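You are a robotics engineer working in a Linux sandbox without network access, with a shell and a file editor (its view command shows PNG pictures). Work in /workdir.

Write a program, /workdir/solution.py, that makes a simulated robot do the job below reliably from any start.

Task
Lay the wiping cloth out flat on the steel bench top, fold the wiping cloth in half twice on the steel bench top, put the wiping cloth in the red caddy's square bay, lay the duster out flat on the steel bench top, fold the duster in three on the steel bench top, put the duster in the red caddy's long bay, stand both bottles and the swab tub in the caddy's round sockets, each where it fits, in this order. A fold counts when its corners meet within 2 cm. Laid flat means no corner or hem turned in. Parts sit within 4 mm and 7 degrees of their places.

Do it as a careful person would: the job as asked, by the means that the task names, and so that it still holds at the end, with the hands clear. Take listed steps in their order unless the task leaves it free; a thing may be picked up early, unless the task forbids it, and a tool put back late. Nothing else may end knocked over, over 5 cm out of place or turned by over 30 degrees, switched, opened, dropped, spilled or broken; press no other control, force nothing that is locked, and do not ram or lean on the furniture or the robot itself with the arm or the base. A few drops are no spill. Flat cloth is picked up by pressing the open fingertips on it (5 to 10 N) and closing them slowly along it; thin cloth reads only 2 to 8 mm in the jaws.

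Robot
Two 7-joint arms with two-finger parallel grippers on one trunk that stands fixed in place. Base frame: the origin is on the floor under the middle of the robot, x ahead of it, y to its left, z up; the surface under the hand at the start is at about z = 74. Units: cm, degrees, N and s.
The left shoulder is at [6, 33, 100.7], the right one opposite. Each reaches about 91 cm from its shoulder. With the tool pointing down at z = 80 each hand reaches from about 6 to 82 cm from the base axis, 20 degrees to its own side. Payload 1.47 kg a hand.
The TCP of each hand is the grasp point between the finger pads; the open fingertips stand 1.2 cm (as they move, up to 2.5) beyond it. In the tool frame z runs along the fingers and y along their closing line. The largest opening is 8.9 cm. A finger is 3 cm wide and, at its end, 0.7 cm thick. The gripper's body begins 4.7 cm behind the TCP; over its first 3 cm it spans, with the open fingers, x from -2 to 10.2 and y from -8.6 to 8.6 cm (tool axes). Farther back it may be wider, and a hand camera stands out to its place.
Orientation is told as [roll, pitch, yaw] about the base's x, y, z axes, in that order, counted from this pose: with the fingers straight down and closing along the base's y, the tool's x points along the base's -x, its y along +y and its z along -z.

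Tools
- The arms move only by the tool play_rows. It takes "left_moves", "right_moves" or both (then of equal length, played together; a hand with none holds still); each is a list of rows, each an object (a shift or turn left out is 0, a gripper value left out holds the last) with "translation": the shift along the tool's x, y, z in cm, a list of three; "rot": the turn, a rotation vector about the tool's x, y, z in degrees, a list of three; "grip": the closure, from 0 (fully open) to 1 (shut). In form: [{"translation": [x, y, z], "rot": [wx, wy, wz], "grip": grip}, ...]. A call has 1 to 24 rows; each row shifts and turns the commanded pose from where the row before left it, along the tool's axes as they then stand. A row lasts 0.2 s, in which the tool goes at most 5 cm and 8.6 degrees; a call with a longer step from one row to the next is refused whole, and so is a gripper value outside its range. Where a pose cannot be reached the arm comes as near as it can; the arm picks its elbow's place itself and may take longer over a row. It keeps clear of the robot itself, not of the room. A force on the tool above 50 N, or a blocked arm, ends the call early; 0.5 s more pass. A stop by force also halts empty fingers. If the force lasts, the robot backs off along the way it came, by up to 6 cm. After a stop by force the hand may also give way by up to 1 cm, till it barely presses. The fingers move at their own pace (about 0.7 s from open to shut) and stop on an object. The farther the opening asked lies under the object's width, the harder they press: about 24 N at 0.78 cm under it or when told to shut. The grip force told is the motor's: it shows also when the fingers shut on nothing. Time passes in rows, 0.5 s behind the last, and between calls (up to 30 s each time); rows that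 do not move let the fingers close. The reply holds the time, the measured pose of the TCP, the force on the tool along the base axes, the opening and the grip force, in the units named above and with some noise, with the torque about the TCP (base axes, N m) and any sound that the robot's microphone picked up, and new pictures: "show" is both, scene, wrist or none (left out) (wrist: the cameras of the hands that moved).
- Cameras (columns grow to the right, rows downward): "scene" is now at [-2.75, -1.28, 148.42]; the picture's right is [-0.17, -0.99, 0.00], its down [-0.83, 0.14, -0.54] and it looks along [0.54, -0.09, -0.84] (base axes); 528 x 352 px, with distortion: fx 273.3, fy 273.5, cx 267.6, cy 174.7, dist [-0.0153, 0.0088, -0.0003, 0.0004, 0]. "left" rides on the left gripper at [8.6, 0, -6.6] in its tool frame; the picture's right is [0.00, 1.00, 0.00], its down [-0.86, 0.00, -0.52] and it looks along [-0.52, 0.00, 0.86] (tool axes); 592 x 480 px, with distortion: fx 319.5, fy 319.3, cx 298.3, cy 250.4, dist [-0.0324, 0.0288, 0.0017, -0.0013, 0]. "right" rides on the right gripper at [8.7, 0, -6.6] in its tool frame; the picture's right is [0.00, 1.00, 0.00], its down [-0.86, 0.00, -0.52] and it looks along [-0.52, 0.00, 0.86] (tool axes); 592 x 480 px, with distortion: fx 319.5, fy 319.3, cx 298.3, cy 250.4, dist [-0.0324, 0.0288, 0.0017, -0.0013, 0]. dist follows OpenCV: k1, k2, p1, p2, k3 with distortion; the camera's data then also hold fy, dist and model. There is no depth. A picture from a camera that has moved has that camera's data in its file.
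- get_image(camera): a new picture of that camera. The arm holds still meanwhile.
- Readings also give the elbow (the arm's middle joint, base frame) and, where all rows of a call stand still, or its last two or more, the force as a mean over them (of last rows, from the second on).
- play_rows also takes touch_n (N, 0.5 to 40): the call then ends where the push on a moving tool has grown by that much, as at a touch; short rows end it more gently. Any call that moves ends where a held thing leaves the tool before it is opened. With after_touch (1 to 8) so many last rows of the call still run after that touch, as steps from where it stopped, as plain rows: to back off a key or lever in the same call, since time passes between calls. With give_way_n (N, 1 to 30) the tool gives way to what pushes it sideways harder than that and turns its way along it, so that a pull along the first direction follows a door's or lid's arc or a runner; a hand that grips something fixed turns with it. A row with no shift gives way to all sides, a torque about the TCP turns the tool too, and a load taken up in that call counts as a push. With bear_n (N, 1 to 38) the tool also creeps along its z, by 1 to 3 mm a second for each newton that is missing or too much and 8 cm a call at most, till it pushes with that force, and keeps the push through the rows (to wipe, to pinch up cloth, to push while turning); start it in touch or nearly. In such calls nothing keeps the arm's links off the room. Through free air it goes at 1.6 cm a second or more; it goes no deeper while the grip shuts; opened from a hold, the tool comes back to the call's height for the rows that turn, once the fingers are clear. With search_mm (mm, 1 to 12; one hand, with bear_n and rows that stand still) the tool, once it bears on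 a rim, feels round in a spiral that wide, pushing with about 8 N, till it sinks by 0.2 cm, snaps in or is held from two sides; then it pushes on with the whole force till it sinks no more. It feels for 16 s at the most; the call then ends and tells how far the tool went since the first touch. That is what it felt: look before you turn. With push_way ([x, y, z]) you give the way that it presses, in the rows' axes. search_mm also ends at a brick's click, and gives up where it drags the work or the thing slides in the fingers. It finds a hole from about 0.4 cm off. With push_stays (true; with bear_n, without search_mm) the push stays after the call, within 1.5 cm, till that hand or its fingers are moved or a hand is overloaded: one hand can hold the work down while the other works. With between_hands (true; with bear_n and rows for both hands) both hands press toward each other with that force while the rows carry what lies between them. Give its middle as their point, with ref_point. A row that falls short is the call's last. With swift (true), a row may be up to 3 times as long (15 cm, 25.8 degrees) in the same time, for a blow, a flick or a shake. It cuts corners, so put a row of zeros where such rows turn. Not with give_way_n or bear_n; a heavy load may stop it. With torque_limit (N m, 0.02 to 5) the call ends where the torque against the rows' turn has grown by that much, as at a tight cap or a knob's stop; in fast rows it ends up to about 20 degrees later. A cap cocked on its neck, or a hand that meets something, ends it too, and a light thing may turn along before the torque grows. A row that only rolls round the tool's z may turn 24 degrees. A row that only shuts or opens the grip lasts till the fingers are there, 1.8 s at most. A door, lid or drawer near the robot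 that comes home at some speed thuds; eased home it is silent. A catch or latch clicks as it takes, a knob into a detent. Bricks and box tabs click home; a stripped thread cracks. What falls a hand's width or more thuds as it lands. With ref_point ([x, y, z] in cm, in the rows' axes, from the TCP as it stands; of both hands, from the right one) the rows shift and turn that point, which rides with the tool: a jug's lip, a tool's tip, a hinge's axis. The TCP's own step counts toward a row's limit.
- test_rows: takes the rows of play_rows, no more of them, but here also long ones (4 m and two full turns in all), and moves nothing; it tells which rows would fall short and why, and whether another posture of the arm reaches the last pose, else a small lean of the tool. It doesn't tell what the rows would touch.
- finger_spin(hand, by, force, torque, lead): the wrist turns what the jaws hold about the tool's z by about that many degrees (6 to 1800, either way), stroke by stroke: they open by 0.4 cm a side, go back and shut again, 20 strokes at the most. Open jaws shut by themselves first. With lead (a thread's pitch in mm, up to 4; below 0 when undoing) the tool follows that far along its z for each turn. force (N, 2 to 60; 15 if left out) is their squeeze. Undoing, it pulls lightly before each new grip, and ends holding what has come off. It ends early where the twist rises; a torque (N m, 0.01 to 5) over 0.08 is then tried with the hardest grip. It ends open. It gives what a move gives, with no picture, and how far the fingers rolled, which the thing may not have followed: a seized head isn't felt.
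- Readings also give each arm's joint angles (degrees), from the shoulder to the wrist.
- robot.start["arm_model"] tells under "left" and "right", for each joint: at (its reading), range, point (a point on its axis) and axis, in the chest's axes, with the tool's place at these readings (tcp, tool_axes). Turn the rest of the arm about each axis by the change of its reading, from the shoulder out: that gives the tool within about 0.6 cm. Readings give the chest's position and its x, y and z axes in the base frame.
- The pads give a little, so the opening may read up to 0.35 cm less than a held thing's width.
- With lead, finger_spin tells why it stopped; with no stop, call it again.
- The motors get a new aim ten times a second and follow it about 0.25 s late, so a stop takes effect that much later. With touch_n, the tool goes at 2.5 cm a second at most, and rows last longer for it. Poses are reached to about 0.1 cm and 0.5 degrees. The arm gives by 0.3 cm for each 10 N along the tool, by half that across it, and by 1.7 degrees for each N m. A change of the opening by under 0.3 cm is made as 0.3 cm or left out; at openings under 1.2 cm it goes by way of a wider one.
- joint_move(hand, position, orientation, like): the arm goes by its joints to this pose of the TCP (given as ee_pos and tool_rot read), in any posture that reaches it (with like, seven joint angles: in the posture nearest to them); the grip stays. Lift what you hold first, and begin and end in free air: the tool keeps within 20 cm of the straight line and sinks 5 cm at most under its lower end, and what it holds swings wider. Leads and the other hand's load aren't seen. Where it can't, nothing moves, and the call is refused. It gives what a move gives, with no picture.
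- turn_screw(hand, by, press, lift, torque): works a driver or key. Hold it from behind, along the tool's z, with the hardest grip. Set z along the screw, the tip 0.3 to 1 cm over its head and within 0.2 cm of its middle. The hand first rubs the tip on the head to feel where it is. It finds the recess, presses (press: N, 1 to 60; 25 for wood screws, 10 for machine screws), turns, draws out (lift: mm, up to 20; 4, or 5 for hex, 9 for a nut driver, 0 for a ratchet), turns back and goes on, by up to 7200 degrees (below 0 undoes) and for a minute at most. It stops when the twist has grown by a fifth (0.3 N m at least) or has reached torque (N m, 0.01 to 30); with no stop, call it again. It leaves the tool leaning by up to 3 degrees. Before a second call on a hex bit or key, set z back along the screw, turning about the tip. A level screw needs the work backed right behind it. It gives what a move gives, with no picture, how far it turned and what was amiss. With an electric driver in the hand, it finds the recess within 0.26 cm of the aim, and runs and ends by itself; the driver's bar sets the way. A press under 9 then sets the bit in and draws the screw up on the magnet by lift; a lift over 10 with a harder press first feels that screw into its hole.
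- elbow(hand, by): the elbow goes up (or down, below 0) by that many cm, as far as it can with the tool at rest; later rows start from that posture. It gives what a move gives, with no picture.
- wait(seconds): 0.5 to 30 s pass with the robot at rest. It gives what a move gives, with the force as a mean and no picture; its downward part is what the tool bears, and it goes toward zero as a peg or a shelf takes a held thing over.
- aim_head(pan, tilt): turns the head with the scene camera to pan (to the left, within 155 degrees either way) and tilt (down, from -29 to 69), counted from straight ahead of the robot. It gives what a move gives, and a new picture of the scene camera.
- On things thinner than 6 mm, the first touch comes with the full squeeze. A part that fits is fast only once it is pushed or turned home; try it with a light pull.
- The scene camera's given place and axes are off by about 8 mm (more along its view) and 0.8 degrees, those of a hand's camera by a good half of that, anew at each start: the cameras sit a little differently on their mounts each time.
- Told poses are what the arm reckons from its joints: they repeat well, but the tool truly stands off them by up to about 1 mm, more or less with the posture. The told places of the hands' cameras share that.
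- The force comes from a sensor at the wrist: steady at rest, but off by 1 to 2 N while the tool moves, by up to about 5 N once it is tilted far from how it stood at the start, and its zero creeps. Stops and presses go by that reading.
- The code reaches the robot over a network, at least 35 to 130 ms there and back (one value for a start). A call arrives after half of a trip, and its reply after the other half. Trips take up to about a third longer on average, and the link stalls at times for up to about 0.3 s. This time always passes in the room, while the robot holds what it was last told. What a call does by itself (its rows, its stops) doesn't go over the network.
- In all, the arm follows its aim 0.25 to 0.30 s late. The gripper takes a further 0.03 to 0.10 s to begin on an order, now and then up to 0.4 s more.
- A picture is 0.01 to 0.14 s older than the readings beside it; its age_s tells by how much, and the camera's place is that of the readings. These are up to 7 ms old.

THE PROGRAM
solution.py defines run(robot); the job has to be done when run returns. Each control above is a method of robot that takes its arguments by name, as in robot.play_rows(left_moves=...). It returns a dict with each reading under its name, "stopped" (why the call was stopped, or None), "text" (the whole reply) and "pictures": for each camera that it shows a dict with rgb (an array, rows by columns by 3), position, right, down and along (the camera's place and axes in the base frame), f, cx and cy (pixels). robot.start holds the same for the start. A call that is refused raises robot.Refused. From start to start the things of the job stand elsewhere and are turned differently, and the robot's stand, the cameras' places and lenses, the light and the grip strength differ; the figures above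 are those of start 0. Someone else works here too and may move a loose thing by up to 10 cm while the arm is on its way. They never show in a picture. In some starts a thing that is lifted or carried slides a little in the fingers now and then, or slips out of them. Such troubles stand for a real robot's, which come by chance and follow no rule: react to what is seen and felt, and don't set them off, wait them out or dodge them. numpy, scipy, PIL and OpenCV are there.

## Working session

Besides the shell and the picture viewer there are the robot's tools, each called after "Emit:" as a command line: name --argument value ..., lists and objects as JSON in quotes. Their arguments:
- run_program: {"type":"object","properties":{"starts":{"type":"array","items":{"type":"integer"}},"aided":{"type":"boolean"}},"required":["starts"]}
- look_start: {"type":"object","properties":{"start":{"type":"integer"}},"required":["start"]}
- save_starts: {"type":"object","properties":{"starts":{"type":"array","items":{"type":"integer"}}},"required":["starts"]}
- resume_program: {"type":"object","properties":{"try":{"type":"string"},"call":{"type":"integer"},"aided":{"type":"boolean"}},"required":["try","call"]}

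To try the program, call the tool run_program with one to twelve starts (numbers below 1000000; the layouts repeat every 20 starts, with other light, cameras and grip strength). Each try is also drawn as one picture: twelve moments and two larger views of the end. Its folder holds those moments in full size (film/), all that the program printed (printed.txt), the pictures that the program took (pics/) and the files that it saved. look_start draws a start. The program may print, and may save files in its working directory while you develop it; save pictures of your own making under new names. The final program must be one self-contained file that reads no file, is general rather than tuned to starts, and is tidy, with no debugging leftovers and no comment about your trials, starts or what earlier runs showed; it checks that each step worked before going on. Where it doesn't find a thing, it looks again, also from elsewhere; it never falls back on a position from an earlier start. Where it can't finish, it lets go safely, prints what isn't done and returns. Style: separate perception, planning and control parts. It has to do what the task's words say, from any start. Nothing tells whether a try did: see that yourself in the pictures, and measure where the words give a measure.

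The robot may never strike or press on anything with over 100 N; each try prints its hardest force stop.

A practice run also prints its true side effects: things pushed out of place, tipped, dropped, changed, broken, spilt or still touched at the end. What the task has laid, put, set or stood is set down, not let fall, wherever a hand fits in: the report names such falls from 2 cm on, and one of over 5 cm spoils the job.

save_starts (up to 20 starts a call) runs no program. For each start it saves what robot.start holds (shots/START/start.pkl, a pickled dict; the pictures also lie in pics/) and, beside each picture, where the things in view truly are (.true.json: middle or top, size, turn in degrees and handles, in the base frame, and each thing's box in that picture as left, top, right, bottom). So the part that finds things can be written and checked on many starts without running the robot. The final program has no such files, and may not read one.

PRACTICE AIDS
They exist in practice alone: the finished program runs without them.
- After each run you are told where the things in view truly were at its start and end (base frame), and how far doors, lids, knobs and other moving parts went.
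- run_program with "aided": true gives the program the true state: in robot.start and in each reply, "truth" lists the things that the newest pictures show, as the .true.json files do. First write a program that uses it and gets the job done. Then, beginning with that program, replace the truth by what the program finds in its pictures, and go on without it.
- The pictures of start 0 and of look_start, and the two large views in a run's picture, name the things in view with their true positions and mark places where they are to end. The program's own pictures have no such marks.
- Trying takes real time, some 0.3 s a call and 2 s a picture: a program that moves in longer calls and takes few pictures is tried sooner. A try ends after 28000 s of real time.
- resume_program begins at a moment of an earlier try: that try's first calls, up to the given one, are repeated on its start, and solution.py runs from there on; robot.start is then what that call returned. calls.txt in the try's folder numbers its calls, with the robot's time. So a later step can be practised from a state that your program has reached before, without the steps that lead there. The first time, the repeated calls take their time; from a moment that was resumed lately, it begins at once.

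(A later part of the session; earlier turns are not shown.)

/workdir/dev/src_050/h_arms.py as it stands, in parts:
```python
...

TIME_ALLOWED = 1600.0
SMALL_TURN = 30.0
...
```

View /workdir/dev/m1.png

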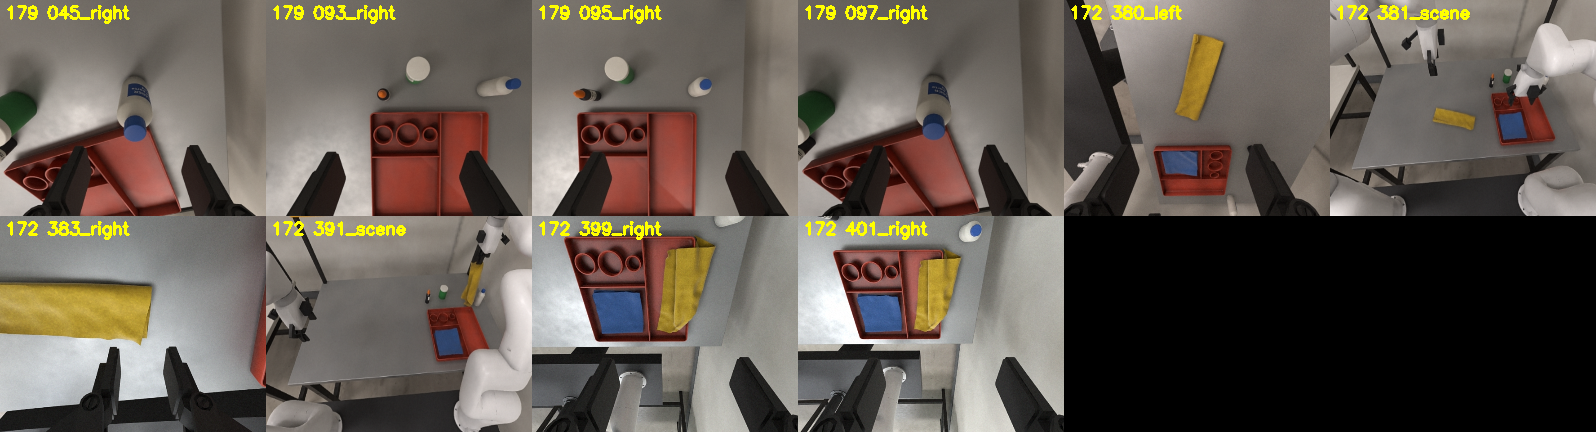

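```bash
cd /workdir; cat src/g_roundplan.py | head -70; grep -n "def clear_the_way" -A26 src/k_round.py | cut -d- -f2-; sed -n 44,100p runs/050_start179/calls.txt | awk '{printf "%s:%s ", $2, $4}'; python3 - <<'EOF'
import cv2,glob,numpy as np
fs=sorted(glob.glob('runs/050_start179/pics/*.png'))
print([f.split('/')[-1][:-4] for f in fs[-50:]])
sel=[f for f in fs if 395<int(f.split('/')[-1][:3])<470][:12]
ims=[]
for f in sel:
    im=cv2.resize(cv2.imread(f),(390,300)); cv2.putText(im,f.split('/')[-1][:-4],(5,18),0,0.55,(0,255,255),2); ims.append(im)
ims+=[ims[0]*0]*(-len(ims)%4)
cv2.imwrite('dev/m1.png',np.vstack([np.hstack(ims[i:i+4]) for i in range(0,len(ims),4)]))
EOF
```

```text
CLOTH_ZONE = 33.0
OVER_BENCH, OVER_CADDY, OVER_ALL = 3.0, 6.4, 17.0
SLANT = 50.0


def hand_room(pose, points):
    """The gap between a hand, taken as a stack of boxes, and the nearest of some points."""
    half = pose.gap / 2
    boxes = np.array([[0, 0, 0.5, 1.5, half + 1.2, 2.0], [0, 0, -3.1, 2.0, half + 3.2, 1.6],
                      [4.1, 0, -6.2, 6.1, 8.6, 1.5], [3.3, 0, -16.5, 8.8, 8.6, 8.8]])
    over = np.abs(((points - pose.tcp) @ pose.axes)[:, None] - boxes[:, :3]) - boxes[:, 3:]
    return float(np.linalg.norm(np.maximum(over, 0), axis=2).min(initial=99.0))


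def holding(container, foot, yaw, lean, spare=0.0):
    """The hand round an upright container, leaning away from its camera, with the fingers `spare` wider than it."""
    pose = Pose(np.zeros(3), yaw, -lean * toward(yaw), 2 * container.radius + spare)
    return pose.but(tip=foot + [0, 0, container.grip_height] + FINGERTIP * pose.axes[:, 2])


@dataclass
class Transfer:
    """The grip on a container, the way to above its goal, and the hand at the goal."""
    grip: Pose
    path: list
    end: Pose
    goal: np.ndarray


def carrying_path(container, start, goal, yaws, lean, obstacles, caddy):
    """Poses that carry a container round the obstacles, or else over them. None where there is no way.

    The foot stays high enough to clear what it passes even if it sinks a little in the fingers."""
    def foot_over(xy, least):
        return at(xy, TABLE + max(least, np.interp(caddy.gap(xy)[0] - container.radius, [2, 6], [OVER_CADDY, 0])))

    def leg(a, b, first_yaw, last_yaw, least):
        count = math.ceil(max(apart(a, b) / 1.8, abs(last_yaw - first_yaw) / 7.0, 1))
        poses = []
        for share in np.linspace(0, 1, count + 1)[1:]:
            foot = foot_over(a + share * (b - a), least)
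            pose = holding(container, foot, first_yaw + share * (last_yaw - first_yaw), lean)
            higher = obstacles[obstacles[:, 2] > foot[2] - 3.5, :2]
            beside = np.hypot(*(higher - foot[:2]).T).min(initial=99.0) - container.radius
            if min(beside, hand_room(pose, obstacles)) < 1.2 or not in_reach("right", pose):
                return None
            poses.append(pose.but(gap=None))
        return poses

    stops = [goal + radius * toward(angle) for radius in (0.1, 9, 14, 20) for angle in range(0, 360, 30)]
    stops.sort(key=lambda stop: apart(start, stop) + apart(stop, goal))
    for least in (OVER_BENCH, OVER_CADDY, OVER_ALL):
        for stop in stops:
            last = leg(stop, goal, yaws[1], yaws[1], least)
            first = last and leg(start, stop, *yaws, least)
            if first:
                return [holding(container, foot_over(start, least), yaws[0], lean).but(gap=None)] + first + last
    return None


def plan_transfer(container, start, goals, obstacles, caddy):
    """How the right hand takes a container to the first of some goals (a foot with yaws) that it can."""
    def usable(foot, yaws, lean, spare):
        poses = [holding(container, foot, yaw, lean, spare) for yaw in yaws]
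        rooms = [min(hand_room(pose, obstacles), 2.0) - 0.002 * wrist_strain("right", pose)
                 if in_reach("right", pose.moved(up=9)) else 0.0 for pose in poses]
        return poses[int(np.argmax(rooms))] if max(rooms) > 0.5 else None

26:    def clear_the_way(self):
        """Stand aside the containers that are in the way of the cloths, the nearest first."""
        place = self.place
        for _ in range(10):
            in_way = [container for container in CONTAINERS if in_cloths_way(self.find(container), place.centre, place.caddy)]
            if not in_way:
                return
            container = min(in_way, key=lambda container: apart(self.find(container), place.centre))
            others = [xy for other, xy in place.containers.items() if other != container]
            with contextlib.suppress(Setback):
                self.transfer(container, lambda start: parking_spots(start, others, place.bench, place.caddy, place.centre))
        raise Trouble(f"the {container.name} can't be moved out of the way")

    def seat_all(self):
        """Stand the containers in their sockets. One that gives trouble waits until the others are out of its way."""
        for container in list(self.unseated):
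            try:
                self.seat(container)
                self.unseated.remove(container)
            except Trouble as trouble:
                print(f"Put off: {trouble}.")
                self.arms.empty_hands()
        if self.unseated:
            raise Trouble("still out of a socket: " + ", ".join(container.name for container in self.unseated))

    def seat(self, container):
        """Stand a container in its socket."""
67.8:play_rows 69.0:play_rows 70.0:play_rows 71.5:play_rows 72.7:play_rows 74.2:play_rows 76.0:play_rows 77.5:play_rows 78.5:play_rows 79.9:play_rows 80.9:play_rows 82.4:play_rows 83.4:play_rows 85.0:play_rows 86.6:play_rows 87.4:play_rows 88.5:play_rows 89.5:play_rows 91.0:play_rows 92.2:play_rows 93.7:play_rows 94.7:play_rows 96.2:play_rows 97.2:play_rows 98.7:play_rows 99.7:play_rows 101.2:play_rows 102.2:play_rows 103.7:play_rows 104.9:play_rows 106.3:play_rows 108.8:play_rows 108.8:get_image 110.7:play_rows 110.7:get_image 112.6:play_rows 112.7:get_image 113.6:play_rows 117.2:play_rows 118.6:play_rows 119.8:play_rows 121.4:play_rows 121.5:get_image 122.3:play_rows 125.5:play_rows 126.7:play_rows 128.4:play_rows 128.5:get_image 131.4:play_rows 131.5:get_image 134.1:joint_move 136.2:play_rows 136.3:get_image 137.6:play_rows 142.4:play_rows 143.8:play_rows 144.9:play_rows ['365_left', '384_left', '385_scene', '387_right', '397_left', '398_scene', '400_right', '408_scene', '416_right', '418_right', '420_right', '429_right', '432_right', '433_scene', '436_right', '438_right', '444_scene', '450_right', '453_right', '455_right', '461_scene', '467_right', '471_right', '473_right', '474_scene', '488_right', '490_right', '492_right', '494_right', '496_right', '499_right', '500_scene', '512_right', '514_right', '516_right', '517_scene', '529_right',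 '531_right', '533_right', '534_scene', '545_right', '547_right', '548_scene', '562_right', '564_right', '566_right', '570_right', '572_right', '579_scene', '585_right']
```

View /workdir/dev/m1.png

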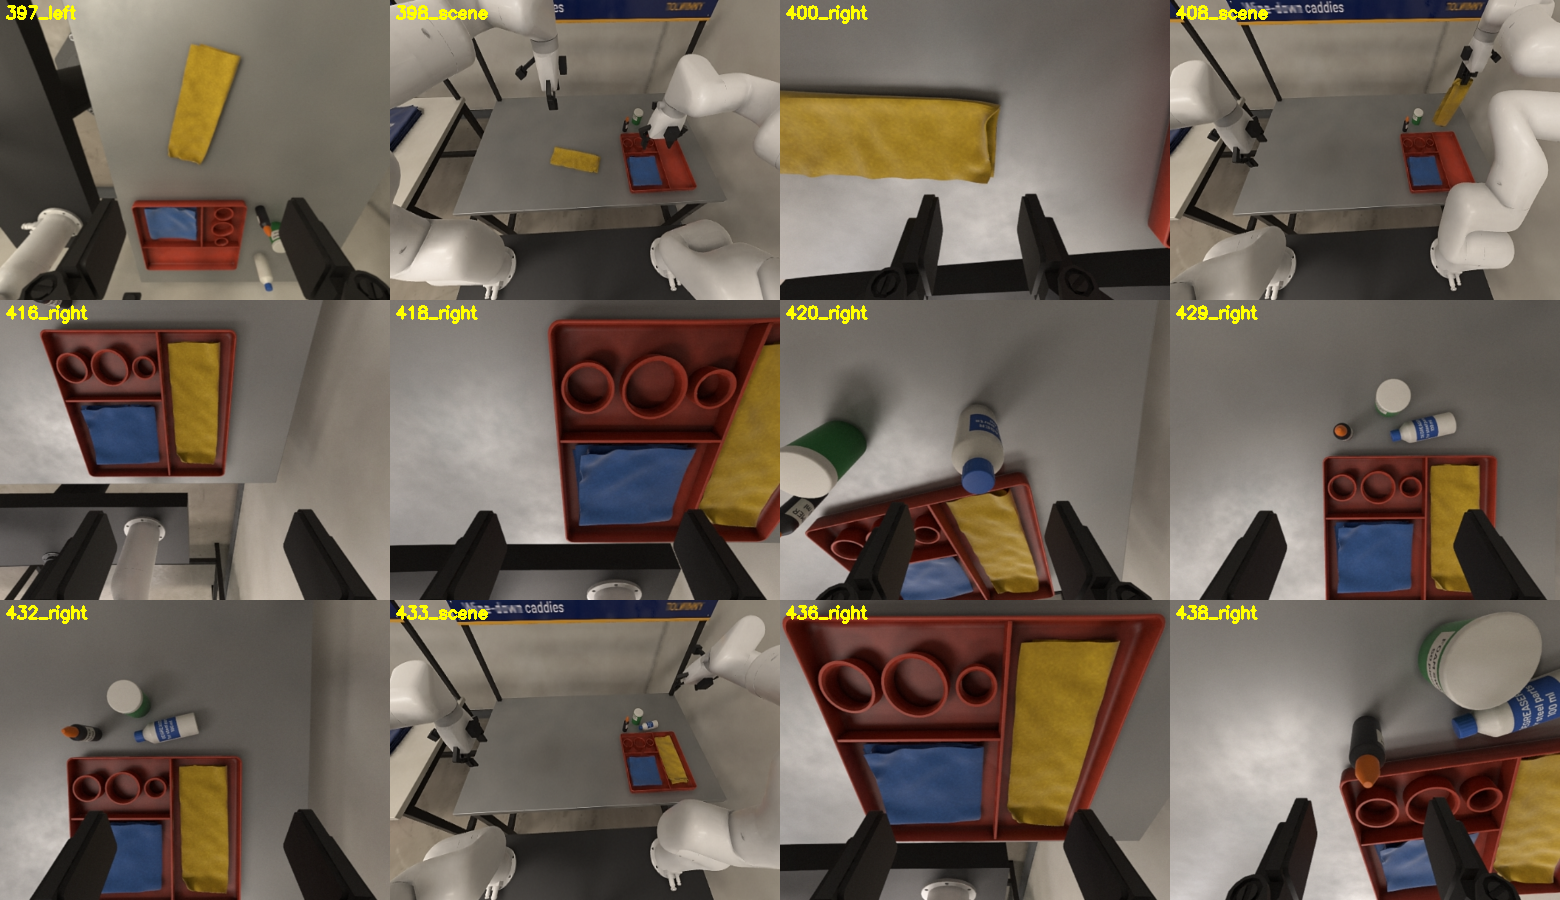

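```bash
cd /workdir; sed -i 's/TIME_ALLOWED = 1600.0/TIME_ALLOWED = 6000.0/' src/h_arms.py; cat src/*.py > solution.py; diff runs/050_start175/solution.py solution.py; python3 -c "import solution; print(callable(solution.run))"; timeout 60 python3 dev/mock.py | grep -E "blue|duster|seated"; head -24 solution.py; grep -n "#" solution.py | cut -c1-150; grep -n -i -E "truth|pickle|\.save|imwrite|trial|start [0-9]" solution.py
```

```text
1414c1414
< TIME_ALLOWED = 1600.0
---
> TIME_ALLOWED = 6000.0
True
blue 132.00000000000003
duster 575.8000000000006
seated 693.900000000001
"""Flatten, fold and stow two cloths, then stand two bottles and a tub in the caddy.

Perception turns pictures into outlines and places, planning picks grips and paths,
control moves the arms, and the job strings them together. Units: cm, degrees, N, s.
"""
import contextlib
import itertools
import math
import re
from dataclasses import dataclass, field, replace

import cv2
import numpy as np
from scipy.ndimage import map_coordinates
from scipy.optimize import least_squares, minimize
from scipy.spatial.transform import Rotation

HANDS = ("left", "right")
TABLE = 74.0
RIM = TABLE + 3.0
CADDY_FLOOR = TABLE + 0.4
CADDY_FOOT = TABLE + 0.75


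65:# ================================================================ perception
67:# Lowest and highest hue, and least purity.
720:# ================================================================ planning
1412:# ================================================================ control
1705:# ================================================================ the job
```

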